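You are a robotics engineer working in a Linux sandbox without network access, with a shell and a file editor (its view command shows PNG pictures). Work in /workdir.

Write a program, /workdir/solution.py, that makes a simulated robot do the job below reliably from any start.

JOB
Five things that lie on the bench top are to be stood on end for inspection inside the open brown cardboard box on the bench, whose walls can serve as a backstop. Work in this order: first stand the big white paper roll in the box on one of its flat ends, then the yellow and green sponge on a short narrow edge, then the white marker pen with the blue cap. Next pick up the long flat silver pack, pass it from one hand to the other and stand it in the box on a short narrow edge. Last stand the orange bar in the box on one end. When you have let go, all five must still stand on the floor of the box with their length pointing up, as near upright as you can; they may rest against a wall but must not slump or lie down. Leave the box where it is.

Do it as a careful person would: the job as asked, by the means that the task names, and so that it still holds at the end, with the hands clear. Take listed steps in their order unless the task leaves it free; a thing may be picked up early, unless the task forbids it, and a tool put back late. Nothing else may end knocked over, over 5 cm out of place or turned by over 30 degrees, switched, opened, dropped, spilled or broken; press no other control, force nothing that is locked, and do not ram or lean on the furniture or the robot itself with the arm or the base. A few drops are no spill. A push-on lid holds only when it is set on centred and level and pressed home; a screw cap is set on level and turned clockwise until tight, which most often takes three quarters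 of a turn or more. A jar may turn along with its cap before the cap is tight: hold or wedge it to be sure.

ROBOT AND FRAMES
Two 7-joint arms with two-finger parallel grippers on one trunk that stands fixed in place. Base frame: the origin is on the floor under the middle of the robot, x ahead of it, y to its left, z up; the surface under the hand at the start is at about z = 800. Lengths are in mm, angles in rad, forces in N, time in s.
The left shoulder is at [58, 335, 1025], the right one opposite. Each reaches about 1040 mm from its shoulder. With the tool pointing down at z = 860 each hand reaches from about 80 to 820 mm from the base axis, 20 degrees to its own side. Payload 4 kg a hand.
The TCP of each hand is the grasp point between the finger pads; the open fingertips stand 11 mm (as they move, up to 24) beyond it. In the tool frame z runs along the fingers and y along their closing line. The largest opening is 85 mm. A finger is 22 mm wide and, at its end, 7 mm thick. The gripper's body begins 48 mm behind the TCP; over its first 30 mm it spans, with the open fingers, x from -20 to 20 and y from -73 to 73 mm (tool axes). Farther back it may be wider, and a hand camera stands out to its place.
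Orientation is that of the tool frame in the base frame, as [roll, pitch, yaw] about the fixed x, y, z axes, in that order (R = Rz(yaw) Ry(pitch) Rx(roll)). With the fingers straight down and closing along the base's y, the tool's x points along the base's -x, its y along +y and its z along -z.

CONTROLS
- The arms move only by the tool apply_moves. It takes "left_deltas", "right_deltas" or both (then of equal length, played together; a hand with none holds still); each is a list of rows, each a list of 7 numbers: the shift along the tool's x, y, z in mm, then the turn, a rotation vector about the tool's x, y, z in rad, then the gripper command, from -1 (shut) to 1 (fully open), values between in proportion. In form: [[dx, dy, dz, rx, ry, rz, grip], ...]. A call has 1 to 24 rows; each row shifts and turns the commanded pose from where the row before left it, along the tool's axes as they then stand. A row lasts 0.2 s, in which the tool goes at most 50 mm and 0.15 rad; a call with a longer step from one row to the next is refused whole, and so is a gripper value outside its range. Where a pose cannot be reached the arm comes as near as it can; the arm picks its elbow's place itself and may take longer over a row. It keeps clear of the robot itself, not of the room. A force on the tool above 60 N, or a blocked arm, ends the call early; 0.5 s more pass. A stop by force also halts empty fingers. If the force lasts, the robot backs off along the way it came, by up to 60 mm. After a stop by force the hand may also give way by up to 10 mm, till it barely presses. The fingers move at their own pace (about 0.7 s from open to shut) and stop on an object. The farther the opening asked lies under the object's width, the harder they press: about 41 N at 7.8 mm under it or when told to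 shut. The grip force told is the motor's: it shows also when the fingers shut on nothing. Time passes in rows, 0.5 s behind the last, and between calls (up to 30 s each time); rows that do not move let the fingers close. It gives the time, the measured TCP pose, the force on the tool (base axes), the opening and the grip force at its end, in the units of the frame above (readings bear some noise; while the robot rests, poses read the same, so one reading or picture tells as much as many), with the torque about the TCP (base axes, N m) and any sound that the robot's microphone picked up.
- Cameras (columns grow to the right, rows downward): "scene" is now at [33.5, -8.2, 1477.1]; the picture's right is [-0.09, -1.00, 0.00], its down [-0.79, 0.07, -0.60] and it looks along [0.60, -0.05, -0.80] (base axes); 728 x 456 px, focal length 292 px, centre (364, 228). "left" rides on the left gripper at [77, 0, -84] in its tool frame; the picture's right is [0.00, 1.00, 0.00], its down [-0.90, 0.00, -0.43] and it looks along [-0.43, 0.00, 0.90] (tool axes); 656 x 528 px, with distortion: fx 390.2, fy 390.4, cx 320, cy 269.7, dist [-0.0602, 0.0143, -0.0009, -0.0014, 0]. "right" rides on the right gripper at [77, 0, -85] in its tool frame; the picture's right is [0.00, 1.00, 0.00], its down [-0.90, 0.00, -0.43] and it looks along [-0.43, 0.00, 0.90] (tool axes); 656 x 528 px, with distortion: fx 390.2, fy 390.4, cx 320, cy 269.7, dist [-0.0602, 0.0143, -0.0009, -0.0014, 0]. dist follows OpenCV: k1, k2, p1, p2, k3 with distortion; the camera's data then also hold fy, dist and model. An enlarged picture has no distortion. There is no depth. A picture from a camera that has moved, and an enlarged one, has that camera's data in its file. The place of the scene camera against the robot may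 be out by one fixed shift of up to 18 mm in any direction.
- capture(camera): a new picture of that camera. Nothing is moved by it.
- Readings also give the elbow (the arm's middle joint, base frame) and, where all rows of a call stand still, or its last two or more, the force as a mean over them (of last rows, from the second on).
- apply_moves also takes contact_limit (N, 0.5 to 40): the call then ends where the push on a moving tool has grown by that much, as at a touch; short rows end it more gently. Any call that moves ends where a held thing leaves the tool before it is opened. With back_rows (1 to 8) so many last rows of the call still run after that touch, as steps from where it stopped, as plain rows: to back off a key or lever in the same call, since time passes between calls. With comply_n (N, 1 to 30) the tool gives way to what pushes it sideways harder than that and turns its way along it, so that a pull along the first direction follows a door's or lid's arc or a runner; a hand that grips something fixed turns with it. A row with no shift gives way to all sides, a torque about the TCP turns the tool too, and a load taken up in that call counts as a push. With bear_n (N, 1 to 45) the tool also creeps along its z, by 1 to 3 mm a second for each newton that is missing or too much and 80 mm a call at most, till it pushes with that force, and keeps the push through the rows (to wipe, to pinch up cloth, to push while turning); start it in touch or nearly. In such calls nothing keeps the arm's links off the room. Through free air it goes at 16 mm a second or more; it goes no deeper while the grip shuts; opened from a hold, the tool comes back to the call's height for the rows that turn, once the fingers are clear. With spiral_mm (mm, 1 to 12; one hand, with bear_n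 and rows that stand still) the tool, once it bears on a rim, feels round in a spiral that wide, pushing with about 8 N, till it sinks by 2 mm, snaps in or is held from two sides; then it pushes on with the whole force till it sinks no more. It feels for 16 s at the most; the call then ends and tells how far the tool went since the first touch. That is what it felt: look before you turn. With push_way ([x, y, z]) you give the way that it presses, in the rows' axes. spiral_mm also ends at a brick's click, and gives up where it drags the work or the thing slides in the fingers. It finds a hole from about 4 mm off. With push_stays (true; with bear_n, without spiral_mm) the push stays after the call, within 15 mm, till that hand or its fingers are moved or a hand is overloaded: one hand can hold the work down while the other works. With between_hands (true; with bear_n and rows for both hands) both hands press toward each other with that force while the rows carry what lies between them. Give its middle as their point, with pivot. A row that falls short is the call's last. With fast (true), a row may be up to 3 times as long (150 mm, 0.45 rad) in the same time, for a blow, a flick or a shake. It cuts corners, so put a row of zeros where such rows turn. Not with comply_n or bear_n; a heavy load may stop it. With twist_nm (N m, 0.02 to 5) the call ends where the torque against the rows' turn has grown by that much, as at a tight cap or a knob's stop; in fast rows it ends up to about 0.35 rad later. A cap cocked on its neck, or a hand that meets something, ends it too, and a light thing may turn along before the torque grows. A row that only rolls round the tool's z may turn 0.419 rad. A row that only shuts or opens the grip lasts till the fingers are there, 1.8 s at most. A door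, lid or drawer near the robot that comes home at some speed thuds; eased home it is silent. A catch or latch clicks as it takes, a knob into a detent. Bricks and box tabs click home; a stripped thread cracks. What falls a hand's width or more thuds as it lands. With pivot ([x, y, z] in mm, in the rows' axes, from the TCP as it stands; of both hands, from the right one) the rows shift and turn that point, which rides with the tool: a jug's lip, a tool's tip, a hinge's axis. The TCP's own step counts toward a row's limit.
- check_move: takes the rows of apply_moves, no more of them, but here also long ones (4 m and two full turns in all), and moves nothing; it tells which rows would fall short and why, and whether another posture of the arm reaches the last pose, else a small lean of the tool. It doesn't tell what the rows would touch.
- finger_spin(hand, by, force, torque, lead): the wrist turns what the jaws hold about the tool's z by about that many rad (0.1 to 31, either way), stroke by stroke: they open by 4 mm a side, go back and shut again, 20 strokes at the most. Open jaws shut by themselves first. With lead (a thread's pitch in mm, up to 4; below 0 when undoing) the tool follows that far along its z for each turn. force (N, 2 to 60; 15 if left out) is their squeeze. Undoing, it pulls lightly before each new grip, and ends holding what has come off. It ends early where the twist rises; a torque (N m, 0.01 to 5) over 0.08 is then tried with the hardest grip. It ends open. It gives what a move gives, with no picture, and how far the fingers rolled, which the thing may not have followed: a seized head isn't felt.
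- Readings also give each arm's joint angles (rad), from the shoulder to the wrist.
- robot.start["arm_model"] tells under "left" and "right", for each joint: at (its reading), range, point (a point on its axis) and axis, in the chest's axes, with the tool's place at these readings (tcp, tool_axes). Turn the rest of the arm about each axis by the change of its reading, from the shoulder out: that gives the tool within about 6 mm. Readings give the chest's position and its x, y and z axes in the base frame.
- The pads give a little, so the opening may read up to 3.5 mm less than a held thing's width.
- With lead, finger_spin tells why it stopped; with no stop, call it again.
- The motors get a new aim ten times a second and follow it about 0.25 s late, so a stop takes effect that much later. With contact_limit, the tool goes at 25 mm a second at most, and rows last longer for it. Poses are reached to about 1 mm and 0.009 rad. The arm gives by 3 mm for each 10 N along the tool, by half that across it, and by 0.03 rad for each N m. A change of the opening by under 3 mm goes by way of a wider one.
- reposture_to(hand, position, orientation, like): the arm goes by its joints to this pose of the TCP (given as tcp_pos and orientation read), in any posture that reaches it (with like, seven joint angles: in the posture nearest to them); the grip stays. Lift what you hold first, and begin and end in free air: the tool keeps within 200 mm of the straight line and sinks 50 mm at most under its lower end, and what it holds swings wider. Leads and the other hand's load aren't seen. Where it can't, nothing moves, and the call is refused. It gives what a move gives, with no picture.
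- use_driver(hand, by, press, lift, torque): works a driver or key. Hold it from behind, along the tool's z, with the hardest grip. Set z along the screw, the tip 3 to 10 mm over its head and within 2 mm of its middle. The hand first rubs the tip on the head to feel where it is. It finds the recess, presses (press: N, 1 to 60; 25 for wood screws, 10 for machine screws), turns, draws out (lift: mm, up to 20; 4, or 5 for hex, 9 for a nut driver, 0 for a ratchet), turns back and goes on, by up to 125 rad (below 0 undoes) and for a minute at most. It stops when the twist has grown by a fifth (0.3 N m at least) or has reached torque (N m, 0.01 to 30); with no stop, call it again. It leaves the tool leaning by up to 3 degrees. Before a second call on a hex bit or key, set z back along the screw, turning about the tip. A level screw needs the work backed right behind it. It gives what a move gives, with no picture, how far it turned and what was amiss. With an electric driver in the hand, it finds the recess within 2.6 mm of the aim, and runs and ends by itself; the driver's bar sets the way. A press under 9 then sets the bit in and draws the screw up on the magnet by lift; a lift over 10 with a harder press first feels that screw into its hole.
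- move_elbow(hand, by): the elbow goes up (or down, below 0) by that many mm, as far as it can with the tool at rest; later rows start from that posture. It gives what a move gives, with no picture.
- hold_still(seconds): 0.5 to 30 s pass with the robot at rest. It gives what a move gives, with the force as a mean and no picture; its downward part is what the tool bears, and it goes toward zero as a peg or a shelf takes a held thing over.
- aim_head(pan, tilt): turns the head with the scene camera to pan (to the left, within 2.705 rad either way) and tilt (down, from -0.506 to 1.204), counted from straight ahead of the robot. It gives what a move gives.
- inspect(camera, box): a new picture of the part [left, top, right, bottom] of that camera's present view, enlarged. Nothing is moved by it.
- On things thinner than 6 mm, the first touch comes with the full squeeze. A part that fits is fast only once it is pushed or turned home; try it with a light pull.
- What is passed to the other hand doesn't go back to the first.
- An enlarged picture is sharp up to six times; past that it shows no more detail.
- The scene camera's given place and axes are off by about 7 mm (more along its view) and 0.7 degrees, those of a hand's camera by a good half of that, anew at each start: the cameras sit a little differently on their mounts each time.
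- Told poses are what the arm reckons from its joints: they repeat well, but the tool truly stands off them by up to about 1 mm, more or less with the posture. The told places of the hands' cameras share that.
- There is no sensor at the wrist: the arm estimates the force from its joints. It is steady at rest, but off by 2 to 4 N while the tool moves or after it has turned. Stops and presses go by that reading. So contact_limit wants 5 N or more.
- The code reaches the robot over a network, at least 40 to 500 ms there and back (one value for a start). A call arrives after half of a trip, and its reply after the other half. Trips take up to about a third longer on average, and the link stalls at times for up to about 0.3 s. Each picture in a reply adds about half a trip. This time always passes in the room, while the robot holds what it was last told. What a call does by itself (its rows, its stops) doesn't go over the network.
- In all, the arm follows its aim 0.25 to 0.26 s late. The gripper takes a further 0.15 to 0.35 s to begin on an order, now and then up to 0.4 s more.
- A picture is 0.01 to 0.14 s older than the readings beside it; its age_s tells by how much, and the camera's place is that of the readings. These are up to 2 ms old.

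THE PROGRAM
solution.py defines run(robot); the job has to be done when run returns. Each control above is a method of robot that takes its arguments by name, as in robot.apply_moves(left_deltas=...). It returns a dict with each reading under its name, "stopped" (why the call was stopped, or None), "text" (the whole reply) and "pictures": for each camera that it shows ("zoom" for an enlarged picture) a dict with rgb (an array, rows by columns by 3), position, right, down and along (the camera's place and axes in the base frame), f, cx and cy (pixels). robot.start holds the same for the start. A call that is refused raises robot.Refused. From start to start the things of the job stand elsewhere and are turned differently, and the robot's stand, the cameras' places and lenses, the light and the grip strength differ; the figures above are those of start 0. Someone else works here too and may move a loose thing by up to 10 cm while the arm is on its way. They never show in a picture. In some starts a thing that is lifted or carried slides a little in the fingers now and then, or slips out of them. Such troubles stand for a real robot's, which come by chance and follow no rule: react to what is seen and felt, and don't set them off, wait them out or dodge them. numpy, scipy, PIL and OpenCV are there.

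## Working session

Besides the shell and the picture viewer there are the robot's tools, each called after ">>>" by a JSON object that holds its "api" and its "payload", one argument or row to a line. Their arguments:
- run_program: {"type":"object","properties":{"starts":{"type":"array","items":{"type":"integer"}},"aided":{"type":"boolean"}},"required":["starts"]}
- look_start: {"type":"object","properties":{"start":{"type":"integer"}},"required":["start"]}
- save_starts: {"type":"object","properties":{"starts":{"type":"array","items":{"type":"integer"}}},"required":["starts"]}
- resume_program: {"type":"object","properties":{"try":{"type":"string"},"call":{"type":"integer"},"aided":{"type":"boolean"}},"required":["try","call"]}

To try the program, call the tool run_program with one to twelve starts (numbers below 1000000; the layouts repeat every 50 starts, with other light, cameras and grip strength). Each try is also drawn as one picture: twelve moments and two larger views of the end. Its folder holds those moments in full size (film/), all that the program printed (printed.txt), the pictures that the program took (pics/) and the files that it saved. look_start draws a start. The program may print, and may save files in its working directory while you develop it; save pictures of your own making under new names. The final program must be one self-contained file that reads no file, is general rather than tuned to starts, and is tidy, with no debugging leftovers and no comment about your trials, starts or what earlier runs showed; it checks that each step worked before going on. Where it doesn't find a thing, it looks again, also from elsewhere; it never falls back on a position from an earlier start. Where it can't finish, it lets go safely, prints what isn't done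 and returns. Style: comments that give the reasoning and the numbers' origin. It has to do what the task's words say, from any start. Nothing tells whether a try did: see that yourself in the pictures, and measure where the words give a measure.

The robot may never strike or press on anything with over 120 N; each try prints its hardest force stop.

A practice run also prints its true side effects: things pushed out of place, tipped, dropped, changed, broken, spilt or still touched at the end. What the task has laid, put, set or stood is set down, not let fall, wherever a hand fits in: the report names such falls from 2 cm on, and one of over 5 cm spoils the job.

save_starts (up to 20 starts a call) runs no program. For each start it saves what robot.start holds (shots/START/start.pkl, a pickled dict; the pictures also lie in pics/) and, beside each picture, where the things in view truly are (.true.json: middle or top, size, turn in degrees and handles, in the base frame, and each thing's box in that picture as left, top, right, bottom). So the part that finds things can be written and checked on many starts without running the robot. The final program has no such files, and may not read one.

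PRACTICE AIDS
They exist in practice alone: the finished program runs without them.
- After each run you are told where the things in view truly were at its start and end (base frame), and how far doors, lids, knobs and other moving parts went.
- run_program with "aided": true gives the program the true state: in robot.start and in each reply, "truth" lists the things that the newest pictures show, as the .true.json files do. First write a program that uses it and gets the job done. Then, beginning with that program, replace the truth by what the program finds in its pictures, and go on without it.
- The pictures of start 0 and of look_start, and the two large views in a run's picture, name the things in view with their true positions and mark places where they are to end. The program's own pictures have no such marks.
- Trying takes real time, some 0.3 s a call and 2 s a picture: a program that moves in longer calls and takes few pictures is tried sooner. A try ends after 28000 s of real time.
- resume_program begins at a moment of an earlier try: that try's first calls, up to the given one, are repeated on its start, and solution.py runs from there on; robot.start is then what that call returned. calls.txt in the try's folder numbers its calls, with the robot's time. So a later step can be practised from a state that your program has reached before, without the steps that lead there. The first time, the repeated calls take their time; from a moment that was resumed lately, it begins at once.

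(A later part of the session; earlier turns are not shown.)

```bash
cd /workdir && cat src/f_bot.py src/m_job.py aided.py build.py
```

```text
# ------------------------------------------------------------------------------------------
# Driving the robot
# ------------------------------------------------------------------------------------------

class Bot:
    """The robot's controls in terms of poses and openings.  A stopped move raises a Setback."""

    def __init__(self, robot):
        self.robot = robot
        self.room = Room({hand: Arm(robot.start, hand) for hand in HANDS}, {})
        self.note(robot.start)
        self.openings = {hand: self.width(hand) for hand in HANDS}  # as ordered

    def note(self, reply):
        self.reading = reply
        self.room.joints.update({hand: np.array(reply[f"{hand}_joint angles"]) for hand in HANDS})
        return reply["stopped"]

    def tool(self, hand):
        axes = Rotation.from_euler("xyz", self.reading[f"{hand}_orientation"]).as_matrix()
        return pose(self.reading[f"{hand}_tcp_pos"], axes)

    def width(self, hand):
        return self.reading[f"{hand}_width"]

    def rows(self, hand, poses):
        steps = inverse(np.array([self.tool(hand), *poses[:-1]])) @ poses
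        grip = np.clip(2 * self.openings[hand] / FULL_OPENING - 1, -1, 1)
        return np.c_[steps[:, :3, 3], Rotation.from_matrix(steps[:, :3, :3]).as_rotvec(), np.full(len(steps), grip)]

    def play(self, paths, **options):
        """Run the hands through equally many poses each.  Returns why they stopped, if they did."""
        rows = {f"{hand}_deltas": self.rows(hand, poses) for hand, poses in paths.items()}
        for first in range(0, max(map(len, rows.values())), 24):
            part = {name: deltas[first:first + 24].tolist() for name, deltas in rows.items()}
            if self.note(self.robot.apply_moves(**part, **options)):
                return self.reading["stopped"]
        return None

    def glide(self, hand, *goals, step=30, **options):
        """Move on straight lines, `step` mm to a row."""
        poses = [self.tool(hand)]
        for goal in goals:
            poses.extend(between(poses[-1], goal, step, 0.1))
        if self.play({hand: np.array(poses[1:])}, **options):
            raise Setback(f"the {hand} hand was stopped: {self.reading['stopped']}")

    def set_opening(self, hand, opening):
        if opening != self.openings[hand]:
            self.openings[hand] = opening
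            self.play({hand: self.tool(hand)[None]})

    def travel(self, hand, goal, shape, beside=None):
        """Go to a posture on a way that is clear of everything."""
        path = route(self.room, hand, goal, shape, beside)
        if path is None:
            raise Setback(f"the {hand} arm finds no free way")
        for corner in path:
            if not any(self.advance(hand, corner) for _ in range(20)):
                raise Setback(f"the {hand} arm does not get there")

    def advance(self, hand, goal):
        """Make one leg toward a posture.  Returns whether it was the last.

        Short legs keep the robot on the planned line.  It often refuses those that begin or end
        with a straight wrist; then a shorter one is tried, and last of all plain rows.
        """
        arm, start = self.room.arms[hand], self.room.joints[hand]
        way = max(abs(goal - start).max(), 0.01)
        for share in 1 / np.ceil(way / np.array([0.9, 0.6, 0.3])):
            joints = start + share * (goal - start)
            if share < 1 and abs(joints[5]) < 0.15:
                continue
            tool = arm.tool(joints)
            angles = Rotation.from_matrix(tool[:3, :3]).as_euler("xyz")
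            try:
                stopped = self.note(self.robot.reposture_to(hand=hand, position=tool[:3, 3].tolist(),
                                                            orientation=angles.tolist(), like=joints.tolist()))
                break
            except self.robot.Refused:
                continue
        else:
            stopped = self.glide(hand, *arm.tool(np.linspace(start, joints, 5)[1:]))
        if stopped:
            raise Setback(f"the {hand} arm was stopped: {stopped}")
        return share == 1

    def park(self, hand):
        """Take an empty hand out of the other's way and out of the scene camera's view."""
        goal = np.r_[PARK[:6], np.clip(self.room.joints[hand][6], -2.6, 2.6)]
        if abs(goal - self.room.joints[hand]).max() > 0.3:
            self.travel(hand, goal, hand_shape([self.openings[hand]]))

    def touch_down(self, hand, goal):
        """Lower a held thing until it bears, which is expected to be at the goal.

        The force reading wanders, so a touch that comes early counts only if it repeats.
        """
        last = np.inf
        for _ in range(4):
            path = between(self.tool(hand), shifted(goal, -10 * Z), 2, 0.1)
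            if not self.play({hand: path}, contact_limit=5):
                raise Setback("it met nothing to stand on")
            height = self.tool(hand)[2, 3] - goal[2, 3]
            if height < 2.5 or height > last - 1:
                break
            last = height
        return height


# ------------------------------------------------------------------------------------------
# The job
# ------------------------------------------------------------------------------------------

Hold = namedtuple("Hold", "kind hand grip")


class Job:
    def __init__(self, robot):
        self.bot = Bot(robot)
        self.room = self.bot.room
        self.eyes = Eyes(self.bot)
        self.layout = {}
        self.hold = None
        self.pack_hand = None  # the hand that the pack has been passed to
        self.standing = []

    def run(self):
        self.eyes.survey()
        for kind in ORDER:
            for _ in range(14):
                try:
                    self.advance(kind)
                except Setback as setback:
                    print(f"{kind.name}: {setback}")
                    if self.hold and not self.still_holds():
                        self.hold = None
                if kind in self.standing:
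                    break
        for hand in HANDS:
            self.bot.park(hand)

    def hands_for(self, kind):
        return [self.pack_hand] if kind is PACK and self.pack_hand else HANDS

    def spot_for(self, kind):
        if kind not in self.layout:
            to_do = [later for later in ORDER if later not in self.standing]
            options = {later: spot_options(self.room.copy(without=None), later, self.hands_for(later)) for later in to_do}
            found = plan_layout(options)
            if not found:
                raise Setback("no layout")
            self.layout = found[0]
        return self.layout[kind]

    def advance(self, kind):
        """Take the next step with a thing."""
        if not self.hold:
            self.fetch(kind)
        elif kind is PACK and not self.pack_hand:
            self.pass_over()
        else:
            spot = self.spot_for(kind)
            distance, angle = difference(spot.grip, self.hold.grip)
            if spot.hand == self.hold.hand and distance < 15 and angle < 8 * DEG:
                self.put_in_box(spot)
            else:
                self.put_on_bench(spot)

    def fetch(self, kind):
        """Pick a thing up: with the grip that stands it in the carton if possible, else any."""
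        for hand in HANDS:
            self.bot.park(hand)
        self.eyes.look_round(kind)
        where, spot = self.room.things[kind], self.spot_for(kind)
        if kind is PACK and not self.pack_hand:
            reach = plan_any_pick(self.room, [OTHER[spot.hand]], kind, where)
        else:
            reach = (plan_pick(self.room, spot.hand, kind, where, [spot.grip])
                     or plan_any_pick(self.room, self.hands_for(kind), kind, where))
        if not reach:
            raise Setback("no hand can grip it where it is")
        self.take(kind, reach)
        tool = self.bot.tool(reach.hand)
        drawn = shifted(tool, self.room.way_out(kind, tool @ inverse(reach.grip)))
        self.bot.glide(reach.hand, drawn, shifted(drawn, reach.hover), step=20)
        self.check_hold()

    def take(self, kind, reach, beside=None):
        """Go to a thing, looking at it on the way, and grip it."""
        bot, hand, where = self.bot, reach.hand, reach.where
        bot.set_opening(hand, reach.opening)
        bot.travel(hand, reach.joints, hand_shape([reach.opening]), beside)
        waiting = bot.tool(hand)
        try:
            where = self.eyes.follow(kind, hand, where)
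            bot.glide(hand, shifted(where @ reach.grip, reach.hover * 45 / np.linalg.norm(reach.hover)))
            where = self.eyes.follow(kind, hand, where)
            bot.glide(hand, where @ reach.grip, step=5, contact_limit=15)
            bot.set_opening(hand, kind.size[1] - 15 if kind.is_soft else 0)
            if not kind.is_soft and abs(bot.width(hand) - kind.size[1]) > 4:
                raise Setback(f"the fingers closed to {bot.width(hand):.0f} mm")
        except Setback:
            bot.set_opening(hand, reach.opening)
            bot.glide(hand, waiting)
            raise
        self.hold = Hold(kind, hand, reach.grip)
        del self.room.things[kind]

    def still_holds(self):
        kind, hand, _ = self.hold
        return self.bot.width(hand) > kind.size[1] - 8 or kind.is_soft

    def check_hold(self):
        if not self.still_holds():
            raise Setback("it slipped out of the fingers")
        self.hold = self.hold._replace(grip=self.eyes.in_hand(*self.hold))

    def let_go(self, opening):
        kind, hand, grip = self.hold
        self.room.things[kind] = self.bot.tool(hand) @ inverse(grip)
        self.bot.set_opening(hand, opening)
        self.hold = None

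    def pass_over(self):
        kind, giver, grip = self.hold
        spot = self.spot_for(kind)
        found = plan_transfer(self.room, kind, giver, grip, air_places(self.room, giver), spot, in_air=True)
        if not found:
            raise Setback("the hands find no place to meet")
        bring, fetch = found
        self.bot.travel(giver, bring.joints, carrying_shape(kind, grip))
        self.bot.glide(giver, bring.where @ grip)
        self.check_hold()
        self.room.things[kind] = bring.where
        given = self.hold
        self.take(kind, fetch, beside=hand_shape([kind.size[1]]))
        self.pack_hand = spot.hand
        self.bot.set_opening(giver, free_opening(kind))
        self.bot.glide(giver, shifted(self.bot.tool(giver), bring.hover))
        self.bot.travel(giver, np.r_[PARK[:6], self.room.joints[giver][6]], hand_shape([free_opening(kind)]), carrying_shape(kind, spot.grip))
        self.bot.glide(spot.hand, shifted(self.bot.tool(spot.hand), 60 * Z))
        self.check_hold()

    def put_on_bench(self, spot):
        """Set the held thing down where it can be gripped as its place in the carton needs."""
        kind, hand, grip = self.hold
        for standing in (False, True):
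            found = plan_transfer(self.room, kind, hand, grip, bench_places(self.room, kind, grip, standing), spot, in_air=False)
            if found:
                break
        else:
            raise Setback("there is no place to set it down")
        bring = found[0]
        self.bot.travel(hand, bring.joints, carrying_shape(kind, grip))
        self.check_hold()
        goal = bring.where @ self.hold.grip
        self.bot.glide(hand, shifted(goal, 12 * Z))
        self.bot.touch_down(hand, goal)
        self.let_go(bring.opening)
        self.bot.glide(hand, shifted(self.bot.tool(hand), bring.hover))

    def put_in_box(self, spot):
        bot = self.bot
        kind, hand, grip = self.hold
        goal = self.room.box @ spot.stand @ grip
        found = posture_for(self.room, hand, [*way_in(goal, spot.setback), goal], placing_shape(kind, grip))
        if not found:
            self.layout = {}
            raise Setback("its place in the carton is out of reach")
        bot.travel(hand, found[1], carrying_shape(kind, grip))
        self.check_hold()
        self.eyes.check_box(hand)
        goal = self.room.box @ spot.stand @ self.hold.grip
        entry, halfway = way_in(goal, spot.setback)
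        try:
            bot.glide(hand, entry, halfway, step=20)
            self.check_hold()
            goal = self.room.box @ spot.stand @ self.hold.grip
            bot.glide(hand, shifted(goal, 12 * Z), step=8)
            self.check_hold()
            goal = self.room.box @ spot.stand @ self.hold.grip
            bot.touch_down(hand, goal)
            self.let_go(release_opening(kind))
        finally:
            bot.glide(hand, halfway, step=12)
            bot.glide(hand, entry)
        if self.eyes.stands(kind, hand):
            self.standing.append(kind)


def run(robot):
    Job(robot).run()
# ---- development only: truth in place of vision, and a log of pictures ----
import pickle as _pk, time as _time
_NAMES={ROLL:'till roll',SPONGE:'sponge',PEN:'marker pen',PACK:'dried fish pack',BAR:'crisp bar'}
_log=open('log.txt','a',buffering=1)
def log(*a): print(*a,file=_log)
np.set_printoptions(precision=1,suppress=True,linewidth=200)
def _truth_pose(k,t):
    c=np.array(t['centre'],float)
    if k is SPONGE:
        cs=np.array(t['corners']); e=max([cs[1]-cs[0],cs[2]-cs[1]],key=lambda v:np.hypot(*v[:2])); y=np.arctan2(e[1],e[0])
    else: y=(t['yaw']+(90 if k.seam else 180))*DEG
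    w=pose(c,turn(Z,y)@LYING)
    if k in (ROLL,PEN) and t.get('tilt',0)>80: w=pose(c)
    if k is SPONGE and c[2]>838: w=pose(c,turn(Z,y+np.pi/2))
    return w
class Eyes:
    def __init__(s,bot): s.bot=bot; s.room=bot.room; s.n=0; s.dump(bot.robot.start,'start')
    def dump(s,r,tag,**k):
        s.n+=1
        P={c:{kk:(cv2.imencode('.png',v)[1] if kk=='rgb' else v) for kk,v in p.items()} for c,p in r['pictures'].items()}
        _pk.dump(dict(tag=tag,pictures=P,truth=r['truth'],tools={h:s.bot.tool(h) for h in HANDS},joints=dict(s.room.joints),widths={h:s.bot.width(h) for h in HANDS},time=s.bot.reading['time_s'],forces={h:s.bot.reading[h+'_grasp_force'] for h in HANDS},box=s.room.box,things={kk.name:v for kk,v in s.room.things.items()},**k),open(f'd{s.n:03d}_{tag}.pkl','wb'))
        s.last={t['name']:t for t in r['truth']}; return s.last
    def cap(s,cam,tag,**k): return s.dump(s.bot.robot.capture(camera=cam),tag,**k)
    def zoom(s,box,tag,**k): return s.dump(s.bot.robot.inspect(camera='scene',box=box),tag,**k)
    def setbox(s,T):
        out=[]
        for k,t in T.items():
            if 'flap' in k:
                a=unit(np.array(t['axis'][:2])); p=np.array(t['pivot'][:2]); n=np.array([-a[1],a[0]])
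                if n@(np.array(t['centre'][:2])-p)<0: n=-n
                h=180 if k[:4] in('left','righ') else 135
                out.append((np.arctan2(n[1],n[0])+(0 if h==180 else np.pi/2)+np.pi/2)%np.pi-np.pi/2)
        t=T.get('stock carton')
        if t and out:
            c=t.get('centre',t.get('top')); b=pose([*c[:2],800],turn(Z,out[0]))
            if s.room.box is not None and difference(b,s.room.box)[0]>1.5: print('BOX MOVED',b[:2,3],s.room.box[:2,3])
            if difference(b,s.room.box)[0]>1.5: s.room.box=b
    def survey(s):
        import sys,os; sys.path.insert(0,'/workdir'); import truth as _tr
        b=_tr.boxpose(_tr.load(int(os.getcwd().split('start')[-1].split('_')[0])%50)); s.room.box=pose([*b[0],800],turn(Z,b[1]*DEG))
        bot=s.bot; bot.note(bot.robot.aim_head(pan=0,tilt=0.83))
        q0=dict(s.room.joints)
        for roll in (1.6,3.2):
            bot.play({h:s.room.arms[h].tool(np.linspace(s.room.joints[h],q0[h]-np.eye(7)[6]*roll*np.sign(q0[h][6]),13)[1:]) for h in HANDS})
            for h in HANDS: s.cap(h,'calib')
        ends={h:s.room.arms[h].tool(PARK+np.eye(7)[6]*-2.0) for h in HANDS}
        bot.play({h:between(bot.tool(h),ends[h],1e9,difference(bot.tool(h),ends[h])[1]/19.5) for h in HANDS})
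        for h in HANDS: s.cap(h,'calib')
        T=s.cap('scene','survey'); s.setbox(T)
        s.room.corner=np.array(T['dried fish pack']['centre'][:2])-[470,-150]+[320,490]
        s.tiles('tile')
    def tiles(s,tag):
        if not hasattr(s,'v'): s.v=View.of('scene',s.bot.robot.capture(camera='scene')['pictures']['scene'])
        for lo,hi in (((240,-30,800),(780,600,800)),((240,-560,800),(780,70,800)),((600,-420,800),(1050,330,970))):
            px=s.v.project(grid(*zip(lo,hi))); s.zoom([int(a) for a in np.clip(np.r_[px.min(0),px.max(0)],0,[728,456]*2)],tag)
    def look_round(s,kind):
        T=s.cap('scene','round',kind=kind.name); s.setbox(T)
        if kind is not ROLL or s.n>14: s.tiles('rtile')
        for k,n in _NAMES.items():
            if n in T and not s.room.in_box(np.array(T[n]['centre'],float)): s.room.things[k]=_truth_pose(k,T[n])
        if kind not in s.room.things: raise Setback('not seen')
    def follow(s,kind,hand,where):
        t=s.cap(hand,'follow',kind=kind.name,hand=hand,guess=where).get(_NAMES[kind])
        if where[2,3]>860: log('  air',t,where[:3,3]); return where
        if not t: raise Setback('not seen at hover')
        w=min(symmetries(kind,_truth_pose(kind,t)),key=lambda v:difference(v,where)[1])
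        d,a=difference(w,where)
        if d>2: print('  moved',d,a/DEG,'tcp dist',np.linalg.norm(s.bot.tool(hand)[:3,3]-w[:3,3]))
        if d>20 or a>16*DEG: raise Setback('moved')
        return w
    def in_hand(s,kind,hand,grip):
        t=s.cap(hand,'held',kind=kind.name,hand=hand,grip=grip).get(_NAMES[kind])
        w=s.bot.tool(hand)@inverse(grip)
        if t: log('  held',kind.name,f"t={s.bot.reading['time_s']:.0f}",'off',carry(inverse(w),np.array([t['centre']],float))[0],'tilt',t.get('tilt'),'exp',round(np.arcsin(w[2,2])/DEG),'w',s.bot.width(hand),s.bot.reading[hand+'_grasp_force'])
        if t:
            off=carry(inverse(w),np.array([t['centre']],float))[0]*[1,0,1]
            if np.linalg.norm(off)>1.6 and np.linalg.norm(off)<25: return pose(-off)@grip
        return grip
    def check_box(s,hand): s.setbox(s.last)
    def stands(s,kind,hand):
        t=s.cap(hand,'stands',kind=kind.name,hand=hand).get(_NAMES[kind]); log('  stands',t,'exp',s.room.things[kind][:3,3]); return True
_td=Bot.touch_down
def _td2(s,hand,goal):
    if s.openings[hand]==45:
        s.glide(hand,shifted(goal,-2*Z),step=3); log('  sponge force',s.reading[hand+'_force']); return 0
    h=_td(s,hand,goal); log('  touch',round(h,1),s.reading[hand+'_force']); return h
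Bot.touch_down=_td2
_pl=plan_layout
def plan_layout(o):
    r=_pl(o)
    log('layout',r and round(r[1],1),r and ' '.join(f"{sp.hand[0]}{np.arccos(abs(sp.grip[2,2]))/DEG:.0f}t{top_of(sp.grip):.0f}({sp.stand[0,3]:.0f},{sp.stand[1,3]:.0f}"+(f" s{(np.degrees(np.arctan2(sp.stand[1,1],sp.stand[0,1]))+45.5)%90-45.5:.0f})" if k.seam else ")") for k,sp in r[0].items()))
    return r

_adv=Job.advance; _fails=[0]
def _adv2(s,k):
    try: _adv(s,k)
    except Setback:
        _fails[0]+=1
        if _fails[0]>5: raise RuntimeError('too many setbacks')
        raise
Job.advance=_adv2
import sys,glob
src=''.join(open(f).read() for f in sorted(glob.glob('/workdir/src/[a-z]_*.py'))).rstrip()+'\n'
open('/workdir/lib0.py','w').write(src)
if len(sys.argv)>1:
    tail='' if sys.argv[1]=='final' else ''.join('\n\n'+open(f).read() for f in sys.argv[1:])
    open('/workdir/solution.py','w').write(src+tail)
```

```bash
cd /workdir && cat src/g_views.py src/h_fit.py
```

```text
# ------------------------------------------------------------------------------------------
# Pictures and the cameras' true places
# ------------------------------------------------------------------------------------------

# The map of the bench plane: 1 mm to a pixel, rows along x and columns along y.  It spans what
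# the arms can reach.
MAP_ORIGIN = np.array([200.0, -700.0, BENCH_Z])
MAP_SHAPE = (950, 1350)
FAR = 5000.0

# Each colour's pale and deep tone as the logarithms of (red over green, blue over yellow),
# measured in pictures in which the bench top was set to grey.
PALETTE = {"grey": ((0, 0), (0.02, -0.06)),
           "silver": ((-0.04, 0.08), (-0.08, 0.17)),
           "blue": ((-0.17, 0.38), (-0.4, 0.75)),
           "teal": ((-0.45, 0.2), (-0.8, 0.47)),
           "green": ((-0.22, -0.04), (-0.6, -0.12)),
           "yellow": ((0.07, -0.55), (0.14, -0.8)),
           "brown": ((0.22, -0.4), (0.35, -0.6)),
           "orange": ((0.42, -0.95), (0.58, -1.8)),
           "red": ((0.6, -0.3), (1.4, -0.8))}


@dataclass
class View:
    """A picture without distortion.  The camera's frame has x right, y down and z ahead."""
    camera: str
    image: np.ndarray
    frame: np.ndarray
    lens: np.ndarray
    white: np.ndarray = 1.0  # the colour that this camera gives to grey
    blockers: tuple = ()  # a cloud of points for each known convex body that may be in the way

    @classmethod
    def of(cls, camera, picture):
        lens = np.array([[picture["f"], 0, picture["cx"]], [0, picture.get("fy", picture["f"]), picture["cy"]], Z])
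        lens[:2, 2] -= 0.5  # OpenCV counts from the first pixel's middle
        image = np.asarray(picture["rgb"], np.float32)
        if picture.get("dist") is not None:
            image = cv2.undistort(image, lens, np.array(picture["dist"]))
        axes = Rotation.from_matrix(np.transpose([picture[name] for name in ("right", "down", "along")]))
        return cls(camera, image, pose(picture["position"], axes.as_matrix()), lens)

    @property
    def eye(self):
        return self.frame[:3, 3]

    def project(self, points):
        rays = (points - self.eye) @ self.frame[:3, :3] @ self.lens.T
        return rays[..., :2] / np.maximum(rays[..., 2:], 1e-3)

    def shows(self, points, margin=2):
        pixels = self.project(points)
        return ((pixels > margin) & (pixels < np.array(self.image.shape[1::-1]) - 1 - margin)).all(-1)

    def depth(self, points):
        return np.maximum((points - self.eye) @ self.frame[:3, 2], 1)

    @cached_property
    def tones(self):
        """Logarithms of brightness, of red over green and of blue over yellow."""
        glare = np.clip((self.image.max(2, keepdims=True) - 245) / 10, 0, 1)  # white that is burnt out has no cast
        red, green, blue = cv2.split(np.log(self.image / (self.white + glare * (1 - self.white)) + 8))
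        return np.dstack([(red + green + blue) / 3, red - green, blue - (red + green) / 2]).astype(np.float32)

    @cached_property
    def colours(self):
        """For each pixel, the number of the nearest colour in the palette."""
        tint = blurred(self.tones[..., 1:], 1)
        distances = []
        for pale, deep in np.array(list(PALETTE.values()), np.float32):
            depth = np.clip((tint - pale) @ (deep - pale) / np.sum((deep - pale) ** 2), 0, 1)
            distances.append(((tint - pale - depth[..., None] * (deep - pale)) ** 2).sum(2))
        return np.argmin(distances, 0)

    def first_hit(self, clouds, pixels):
        """The depth at which each pixel's ray first meets the convex hull of one of the clouds.

        The hulls are widened by 1.5 mm, so that they take in the outlines that they stand for.
        """
        rays = np.c_[pixels, np.ones(len(pixels))] @ np.linalg.inv(self.lens).T @ self.frame[:3, :3].T
        depths = np.full(len(rays), np.inf)
        for points in clouds:
            faces = np.unique(ConvexHull(points - self.eye).equations.round(5), axis=0)
            slopes = (rays @ faces[:, :3].T + 1e-9).astype(np.float32)
            crossings = np.float32(1.5 - faces[:, 3]) / slopes
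            entering = np.where(slopes < 0, crossings, 0).max(1)
            leaving = np.where(slopes > 0, crossings, np.inf).min(1)
            depths = np.minimum(depths, np.where(entering < leaving, entering, np.inf))
        return depths

    @cached_property
    def free_depth(self):
        """How far each pixel sees before something known blocks its view."""
        rows, columns = (np.arange(1, size, 3) for size in self.image.shape[:2])
        depth = np.minimum(self.first_hit(self.blockers, grid(rows, columns)[:, ::-1]), FAR).astype(np.float32)
        depth = cv2.resize(depth.reshape(len(rows), -1), self.image.shape[1::-1], interpolation=cv2.INTER_NEAREST)
        return cv2.erode(depth * (self.image.max(2) > 0), disc(2), borderValue=0)

    def on_map(self, image, height=BENCH_Z):
        """An image of this view, projected onto a level plane.  What it does not show is zero."""
        to_rays = self.lens @ self.frame[:3, :3].T @ np.c_[Y, X, [*MAP_ORIGIN[:2], height] - self.eye]
        ahead = np.add.outer(to_rays[2, 1] * np.arange(MAP_SHAPE[0]), to_rays[2, 0] * np.arange(MAP_SHAPE[1]))
        mapped = cv2.warpPerspective(image, to_rays, MAP_SHAPE[::-1], flags=cv2.INTER_LINEAR | cv2.WARP_INVERSE_MAP)
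        mapped[ahead + to_rays[2, 2] <= 0] = 0
        return mapped


def blurred(image, sigma):
    return cv2.GaussianBlur(image, (0, 0), sigma)


def sampled(image, pixels):
    """The image's values at a table of places; zero outside of it."""
    return cv2.remap(image, pixels.astype(np.float32), None, cv2.INTER_LINEAR)


def disc(radius):
    size = 2 * int(np.clip(round(radius), 1, 25)) + 1
    return cv2.getStructuringElement(cv2.MORPH_ELLIPSE, (size, size))


def speckle_map(view):
    """The fine pattern in a view, on the bench plane, and where it is seen steeply enough to match."""
    grey = np.log(view.image.mean(2) + 10)
    pattern = view.on_map(grey)
    rows, columns = np.ogrid[:MAP_SHAPE[0], :MAP_SHAPE[1]]
    x, y, height = view.eye - MAP_ORIGIN
    usable = (view.on_map(np.ones_like(grey)) > 0.99) & (np.hypot(rows - x, columns - y) < 1.6 * height)
    return (blurred(pattern, 1) - blurred(pattern, 3)) * usable, usable


def speckle_matches(first, second, search):
    """Pairs of points on the bench plane at which two speckle maps show the same patch."""
    half, pairs = 24, []
    usable = cv2.erode((first[1] & second[1]).astype(np.uint8), np.ones((2 * half + 9,) * 2), borderValue=0)
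    padded = np.pad(second[0], search)
    for row, column in 50 * np.argwhere(usable[::50, ::50]):
        patch = first[0][row - half:row + half, column - half:column + half]
        window = padded[row - half:row + half + 2 * search, column - half:column + half + 2 * search]
        scores = cv2.matchTemplate(window, patch, cv2.TM_CCOEFF_NORMED)
        i, j = np.unravel_index(scores.argmax(), scores.shape)
        if scores[i, j] < 0.6 or not (0 < i < 2 * search and 0 < j < 2 * search):
            continue
        peaks = np.array([scores[i - 1:i + 2, j], scores[i, j - 1:j + 2]])
        bends = np.diff(peaks, 2)[:, 0]
        if bends.max() < -0.1:  # a speck matches sharply both ways, a plain edge does not
            offset = np.array([i, j]) - search + (peaks[:, 0] - peaks[:, 2]) / (2 * bends)
            pairs.append(MAP_ORIGIN + [[row, column, 0], [*(offset + [row, column]), 0]])
    return np.reshape(pairs, (-1, 2, 3))


def small_move(values):
    """The pose given by three shifts and a rotation vector."""
    return pose(values[..., :3], Rotation.from_rotvec(values[..., 3:]).as_matrix())


def calibrate(views):
    """How each camera truly sits against its told frame.

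    All views must agree on where each speck of the bench top lies.  The hands' own places are
    known to 1 mm, so views from several places and rolls tie all three cameras to the robot.
    """
    cameras = ("scene", *HANDS)
    spreads = np.array([[15] * 3 + [0.7 * DEG] * 3] + 2 * [[4] * 3 + [0.4 * DEG] * 3])  # as given
    values = np.zeros((3, 6))
    for search in (55, 5):
        mounts = dict(zip(cameras, small_move(values)))
        placed = [replace(view, frame=view.frame @ mounts[view.camera]) for view in views]
        maps = [speckle_map(view) for view in placed]
        seen_in, rays = [], []
        for pair in itertools.combinations(range(len(views)), 2):
            if any(views[i].camera != "scene" for i in pair):
                for points in speckle_matches(*(maps[i] for i in pair), search):
                    seen_in.append(pair)
                    rays.append([carry(inverse(placed[i].frame), point[None])[0] for i, point in zip(pair, points)])
        told = np.array([view.frame for view in views])[np.array(seen_in)]
        owners = np.array([cameras.index(view.camera) for view in views])[np.array(seen_in)]
        rays = np.array(rays)

        def misses(trial):
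            frames = told @ small_move(trial.reshape(3, 6) * spreads)[owners]
            eyes, ways = frames[..., :3, 3], (frames[..., :3, :3] @ rays[..., None])[..., 0]
            points = eyes + ways * (BENCH_Z - eyes[..., 2:]) / ways[..., 2:]
            return np.r_[(points[:, 0] - points[:, 1])[:, :2].ravel(), trial]

        trial = (values / spreads).ravel()
        for loss, scale in (("soft_l1", 2), ("cauchy", 1)):  # some matches lie off the bench plane
            trial = least_squares(misses, trial, loss=loss, f_scale=scale).x
        values = trial.reshape(3, 6) * spreads
    return dict(zip(cameras, small_move(values)))


def bench_top(views):
    """The bench's front left corner: that of the quadrant which holds the most speckle."""
    specks, seen = np.zeros(MAP_SHAPE), np.zeros(MAP_SHAPE, bool)
    for view in views:
        pattern, usable = speckle_map(view)
        # Speckle is everywhere, so it passes a median; single edges do not.
        strength = cv2.medianBlur(np.uint8(np.minimum(4000 * blurred(abs(pattern), 1.5), 255)), 21)
        greyish = view.on_map(blurred(np.float32(view.colours == 0), 2)) > 0.5
        specks = np.maximum(specks, greyish * strength / np.median(strength[usable & greyish]))
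        seen |= usable
    votes = np.where(seen, np.where(specks > 0.5, 1, -1), 0)[:450]  # short of where the carton stands
    row, column = np.unravel_index(votes[::-1].cumsum(0)[::-1].cumsum(1).argmax(), votes.shape)
    return MAP_ORIGIN[:2] + [row, column]


def white_of(views):
    """The colour that a camera gives to the grey bench top, which fills most of these views."""
    pixels = np.concatenate([view.on_map(view.image)[150:450:6, 300:1100:6].reshape(-1, 3) for view in views])
    pixels = pixels[(pixels.min(1) > 90) & (pixels.max(1) < 245)]
    return np.median(pixels / pixels.mean(1, keepdims=True), axis=0)


# ------------------------------------------------------------------------------------------
# Fitting outlines to pictures
# ------------------------------------------------------------------------------------------

# A model is a list of convex parts, each given by points on it and by its colours.
Part = namedtuple("Part", "points colours")


def loft(colours, corner, *sections):
    """A part from its sections (z, half thickness, half width), with rounded corners."""
    ways = turn(Z, (np.arange(32) + 0.5) * np.pi / 16)[:, :2, 0]
    rings = []
    for z, *half in sections:
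        radius = min(corner, *half)
        rings.append(np.c_[np.sign(ways) * (np.array(half) - radius) + radius * ways, np.full(len(ways), z)])
    return Part(np.concatenate(rings), colours)


def mirrored(*sections):
    return [(side * z, *half) for side in (-1, 1) for z, *half in sections]


def wrapper(kind, colours, corner, belly, fin):
    """A body that is full up to z = belly and runs out into a flat fin from z = fin on."""
    x, y, z = kind.half
    return [loft(colours, corner, *mirrored((belly, x, y), ((belly + fin) / 2, 0.7 * x, y), (fin, 1, y))),
            loft(colours, 0, *mirrored((z - 0.6, 0.3, y)))]


def carton_model():
    parts = [grid([-BOX_OUTER[0], BOX_OUTER[0]], [-BOX_OUTER[1], BOX_OUTER[1]], [0, RIM_Z - BENCH_Z])]
    for quarter in range(4):
        depth, span = BOX_OUTER[quarter % 2], BOX_OUTER[1 - quarter % 2] - 2
        profile = [(1, 0), (3, -3), (FLAP_REACH - 2, -FLAP_DROP - 2), (FLAP_REACH - 6, -FLAP_DROP - 3)]
        flap = [(depth + out, y, RIM_Z - BENCH_Z + up) for out, up in profile for y in (-span, span)]
        parts.append(flap @ turn(Z, quarter * np.pi / 2).T)
    return [Part(points, ("brown",)) for points in parts]


# All shapes are measured in enlarged pictures.
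CARTON = carton_model()
MODELS = {ROLL: [loft(("grey",), 33, *mirrored((40, 33, 33)))],
          SPONGE: [loft(("green", "yellow"), 2, *mirrored((40, 16, 32), (44.3, 16, 30), (46, 15.5, 26)))],
          PEN: [loft(("blue",), 9, (-67.5, 7.5, 7.5), (-65, 9, 9), (-19, 9, 9)),
                loft(("grey",), 9, (-19, 8.4, 8.4), (59, 8.4, 8.4)),
                loft(("blue",), 9, (59, 8.4, 8.4), (67.5, 8.4, 8.4))],
          PACK: wrapper(PACK, ("silver",), 6, 58, 72),
          BAR: wrapper(BAR, ("orange", "teal"), 6, 37, 51)}


def likeness(view, colours, scale):
    """How much each pixel looks like a part of these colours, from 0 to 1.

    Print and glints up to 5 mm wide are closed over.  White things have the bench's colour and
    are told from it by having no specks, which darken the bench by about a seventh.
    """
    wanted = np.isin(view.colours, [list(PALETTE).index(colour) for colour in colours]).astype(np.float32)
    if "grey" not in colours:
        return cv2.morphologyEx(cv2.morphologyEx(wanted, cv2.MORPH_OPEN, disc(1)), cv2.MORPH_CLOSE, disc(2.5 * scale))
    specks = cv2.morphologyEx(blurred(view.tones[..., 0], max(0.8, 0.4 * scale)), cv2.MORPH_BLACKHAT, disc(3 * scale))
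    return wanted * np.clip(1.3 - blurred(np.minimum(specks, 0.15), 1.5 * scale) / 0.05, 0, 1)


def climb(score, spreads, widths, boldness=1.0):
    """The numbers with the best score, by the cross-entropy method, at ever finer blur widths.

    `spreads` are their likely sizes; a slight pull toward zero settles what the picture leaves open.
    Returns the score and the numbers.
    """
    random = np.random.default_rng(0)
    mean, spread, count = np.zeros(len(spreads)), boldness * np.diag(spreads), 1500
    for width in np.repeat(widths, 3):
        trials = mean + random.normal(size=(count, len(mean))) @ spread.T
        scores = score(trials, width) - 0.007 * ((trials / spreads) ** 2).sum(1)
        best = trials[np.argsort(-scores)[:30]]
        mean, count = best.mean(0), 400
        spread = np.linalg.cholesky(2 * np.cov(best.T) + 1e-4 * np.diag(spreads) ** 2)
    return scores.max(), mean


# `quality` is 1 if the visible part of the outline fits perfectly; `shown` is that part's share.
Fit = namedtuple("Fit", "where quality shown")


EW=2
class Match:
    """Measures how well a model's outline fits a view of the neighbourhood of a point."""

    def __init__(self, view, model, near):
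        self.view, self.model = view, model
        self.scale = view.lens[0, 0] / view.depth(near)  # pixels to the mm
        self.layers = {colours: np.dstack([view.tones * np.float32([1, 2, 2]), likeness(view, colours, self.scale)])
                       for colours in {part.colours for part in model}}
        self.softened = {}

    def outline(self, where, count):
        """For each part: points on its visible outline, and a step of one pixel outward from each.

        Both are in the model's frame, so they hold for nearby poses too.
        """
        view = self.view
        eye, ahead = carry(inverse(where), view.eye[None])[0], view.frame[:3, 2] @ where[:3, :3]
        axis = unit(-eye)  # hulls are taken on a plane that faces the eye
        side = unit(np.cross(axis, np.eye(3)[abs(axis).argmin()]))
        plane = np.array([side, np.cross(axis, side)])

        def flat(points):
            return ((points - eye) @ plane.T / np.maximum((points - eye) @ axis, 1)[:, None]).astype(np.float32)

        hulls = [part.points[cv2.convexHull(flat(part.points), returnPoints=False)[:, 0]] for part in self.model]
        edges = [np.linalg.norm(np.roll(flat(hull), -1, 0) - flat(hull), axis=1) for hull in hulls]
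        spacing = sum(edge.sum() for edge in edges) / count
        ranges = [np.linalg.norm(hull.mean(0) - eye) for hull in hulls]
        outlines = []
        for i, (part, hull, edge) in enumerate(zip(self.model, hulls, edges)):
            places = np.interp(np.arange(0, edge.sum(), spacing), np.r_[0, edge.cumsum()], np.arange(len(hull) + 1))
            first, second = hull[places.astype(int) % len(hull)], hull[(places.astype(int) + 1) % len(hull)]
            points = first + places[:, None] % 1 * (second - first)
            steps = unit(np.cross(second - eye, first - eye)) * abs((points - eye) @ ahead)[:, None] / view.lens[0, 0]
            shown = np.ones(len(points), bool)
            for j, other in enumerate(self.model):
                if j != i and (ranges[j] < ranges[i] or other.colours == part.colours):
                    border = flat(hulls[j])
                    shown &= [cv2.pointPolygonTest(border, tuple(map(float, point)), False) < 0
                              for point in flat(points + 0.5 * steps)]
            if shown.any():
                outlines.append((part.colours, points[shown], steps[shown]))
        return outlines

    def rate(self, poses, outline, width):
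        """For each pose, three means over the outline, comparing `width` pixels in and out.

        They are: how much more the inside looks like the model than the outside does; how strong
        an edge of any kind there is; and how much of the outline is in view.
        """
        terms = []
        for colours, points, steps in outline:
            if (colours, width) not in self.softened:
                self.softened[colours, width] = blurred(self.layers[colours], width / 2)
            sides = [self.view.project(carry(poses, points + sign * width * steps)) for sign in (-1, 1)]
            inner, outer = (sampled(self.softened[colours, width], pixels) for pixels in sides)
            free = np.minimum(*(sampled(self.view.free_depth, pixels) for pixels in sides))
            shown = np.float32(free > self.view.depth(carry(poses, points)))
            change = (inner - outer) * shown[..., None]
            edge = np.linalg.norm(cv2.blur(change[..., :3], (7, 1)), axis=2)  # specks average out along an edge
            terms.append([change[..., 3], edge / (edge + 0.25), shown])
        return np.concatenate(terms, 2).mean(2)

    def judge(self, where):
        alike, _, shown = self.rate(where[None], self.outline(where, 240), max(3 * self.scale, 3))[:, 0]
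        return Fit(where, alike / max(shown, 0.01), shown)

    def refine(self, where, shift=6.0, angle=6 * DEG):
        """The best fit near a pose, which may be shifted level and turned about the vertical."""
        def moves(values):
            return pose(where[:3, 3] + values * [1, 1, 0], turn(Z, values[..., 2]) @ where[:3, :3])

        def score(trials, width):
            alike, edge, _ = self.rate(moves(trials), self.outline(moves(trials.mean(0)), 240), min(width, 14))
            return alike + EW * edge  # colours bleed into shadows, so edges count for more

        widths = [max(5 * self.scale, 4), max(2.5 * self.scale, 3), 2.5, 1.5]
        return self.judge(moves(climb(score, np.array([shift, shift, angle]), widths)[1]))

    def search(self, rest, places, allowed, angles):
        """Fits of the model resting like `rest` at the allowed places of a level grid.

        Only those places are tried at which the model's first part would have its colour.
        """
        first = self.model[0]
        anchor = rest[:3, :3] @ first.points.mean(0)
        places = places + (rest[2, 3] + anchor[2]) * Z
        hits = allowed & (sampled(blurred(self.layers[first.colours][..., 3], 3 * self.scale),
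                                  self.view.project(places)) > 0.6)
        count, patches = cv2.connectedComponents(np.uint8(hits))
        found = []
        for patch in np.argsort(-np.bincount(patches.ravel(), minlength=count)[1:])[:6] + 1:
            points = places[patches == patch]
            points = points[::len(points) // 600 + 1]
            rated = []
            for swing in turn(Z, angles):
                poses = pose(points - swing @ anchor, swing @ rest[:3, :3])
                outline = self.outline(pose(poses[:, :3, 3].mean(0), poses[0, :3, :3]), 70)
                alike = self.rate(poses, outline, max(6 * self.scale, 4))[0]
                rated.append((alike.max(), poses[alike.argmax()]))
            found.append(max(rated, key=lambda entry: entry[0]))
        found.sort(key=lambda entry: -entry[0])
        return [self.refine(where) for alike, where in found[:2] if alike > max(0.15, 0.6 * found[0][0])]


def edge_field(view):
    """The direction of the edge at each pixel, as a vector of twice its angle, and its strength.

    Doubling the angle makes it the same whether the light side is left or right.
    """
    tones = blurred(np.log(view.image + 40), 1.3)  # the offset keeps the grain in dark parts small
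    dx, dy = (cv2.Sobel(tones, cv2.CV_32F, *order) / 8 for order in ((1, 0), (0, 1)))
    strength = np.sqrt((dx ** 2 + dy ** 2).sum(2))
    field = np.dstack([(dx ** 2 - dy ** 2).sum(2), 2 * (dx * dy).sum(2)])
    return field * ((view.free_depth == FAR) / (strength ** 2 + 0.02 ** 2))[..., None], strength


class Imprint:
    """The edges that a thing shows in the fingers, noted while its grip is still known.

    Later pictures are compared with this one, so errors of camera and model cancel out.
    """

    def __init__(self, view, kind, tool, grip):
        field, strength = edge_field(view)
        where = tool @ inverse(grip)
        clouds = [carry(where, part.points) for part in MODELS[kind]]
        corners = view.project(np.concatenate(clouds))
        ridge = (strength >= 0.9 * cv2.dilate(strength, disc(1))) & (np.linalg.norm(field, axis=2) > 0.35)
        pixels = np.argwhere(ridge)[:, ::-1]
        pixels = pixels[((pixels > corners.min(0) - 12) & (pixels < corners.max(0) + 12)).all(1)]
        pixels = np.random.default_rng(0).permutation(pixels)[:2500]
        depths = view.first_hit(clouds, pixels)
        pixels, depths = pixels[np.isfinite(depths)][:800], depths[np.isfinite(depths)][:800]
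        rays = np.c_[pixels, np.ones(len(pixels))] @ np.linalg.inv(view.lens).T
        self.points = carry(inverse(where) @ view.frame, depths[:, None] * rays)
        self.edges = field[pixels[:, 1], pixels[:, 0]]
        # Between two flat pads a thing can slide and turn about their closing line.  Roll and
        # sponge show only one end, which tells little of their turn, and a turn hardly harms them.
        self.spreads = np.array([4, 0.4, 4, (1 if kind in (ROLL, SPONGE) else 3) * DEG])

    def track(self, view, tool, grip):
        """The present grip, given the last known one, and how well the edges agree (0 to 1)."""
        def moves(values):
            slide = pose(values[..., :3] + 8 * Z, turn(Y, values[..., 3])) @ pose(-8 * Z)  # about the pads' middle
            return tool @ slide @ inverse(grip)

        def score(trials, width):
            return (sampled(fields[width], view.project(carry(moves(trials), self.points))) * self.edges).sum(2).mean(1)

        field = edge_field(view)[0]
        fields = {width: blurred(field, width) for width in (4, 2.5, 1.5, 0.8)}
        # Stripes in the print give false peaks, hence several climbs.
        climbs = [climb(score, self.spreads, list(fields), boldness) for boldness in (0.25, 0.9, 1.5)]
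        agreement, values = max(climbs, key=lambda entry: entry[0])
        return inverse(moves(values)) @ tool, agreement / (self.edges ** 2).sum(1).mean()


def finger_clouds(tool, opening):
    """Points that span each finger and its links."""
    fingers, links = finger_balls(opening)[:, :3], hand_balls(opening)
    links = links[(links[:, 3] <= 10) & (links[:, 2] > -95) & (abs(links[:, 0]) < 20)]
    links = (links[:, None, :3] + links[:, None, 3:] * np.r_[np.eye(3), -np.eye(3)]).reshape(-1, 3)
    return tuple(carry(tool, points[points[:, 1] * side > 0]) for points in (fingers, links) for side in (-1, 1))


def rests(kind):
    """The ways in which a thing can rest on a level surface at z = 0, the usual one first."""
    x, y, z = kind.half
    flat, on_edge, on_end = pose(x * Z, LYING), pose(y * Z, LYING @ turn(Z, np.pi / 2)), pose(z * Z)
    return {ROLL: [flat, on_end], SPONGE: [flat, on_edge, on_end], PEN: [flat, on_end, on_end @ HALF_TURN]}.get(
        kind, [flat, on_edge])


def find(view, kind, height, middle, reach, is_allowed):
    """The best fit of a thing that rests at a height, within reach of a middle point, or None."""
    steps = [np.arange(-span, span + 1, 6) for span in np.broadcast_to(reach, 2)]
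    places = (grid(*steps, [0]) + [*middle, height]).reshape(len(steps[0]), -1, 3)
    match = Match(view, MODELS[kind], np.array([*middle, height]))
    rated = []
    for number, rest in enumerate(rests(kind)):
        is_disc = kind.is_round and abs(rest[2, 2]) > 0.9
        angles = np.arange(1 if is_disc else 36 if kind is PEN else 18) * 10 * DEG
        for fit in match.search(rest, places, is_allowed(places), angles):
            # An outline that is mostly hidden proves little, and an unusual rest needs more proof.
            rated.append((fit.quality * min(1, fit.shown / 0.7) - (0.06 if number else 0), fit))
    return max(rated, key=lambda entry: entry[0], default=None)


def find_carton(view):
    places = grid(np.arange(500, 1100, 15), np.arange(-500, 400, 15), [BENCH_Z]).reshape(40, -1, 3)
    fits = Match(view, CARTON, places[20, 30]).search(np.eye(4), places, True, np.arange(0, 180, 6) * DEG)
    return max(fits, key=lambda fit: fit.quality * fit.shown, default=None)
```

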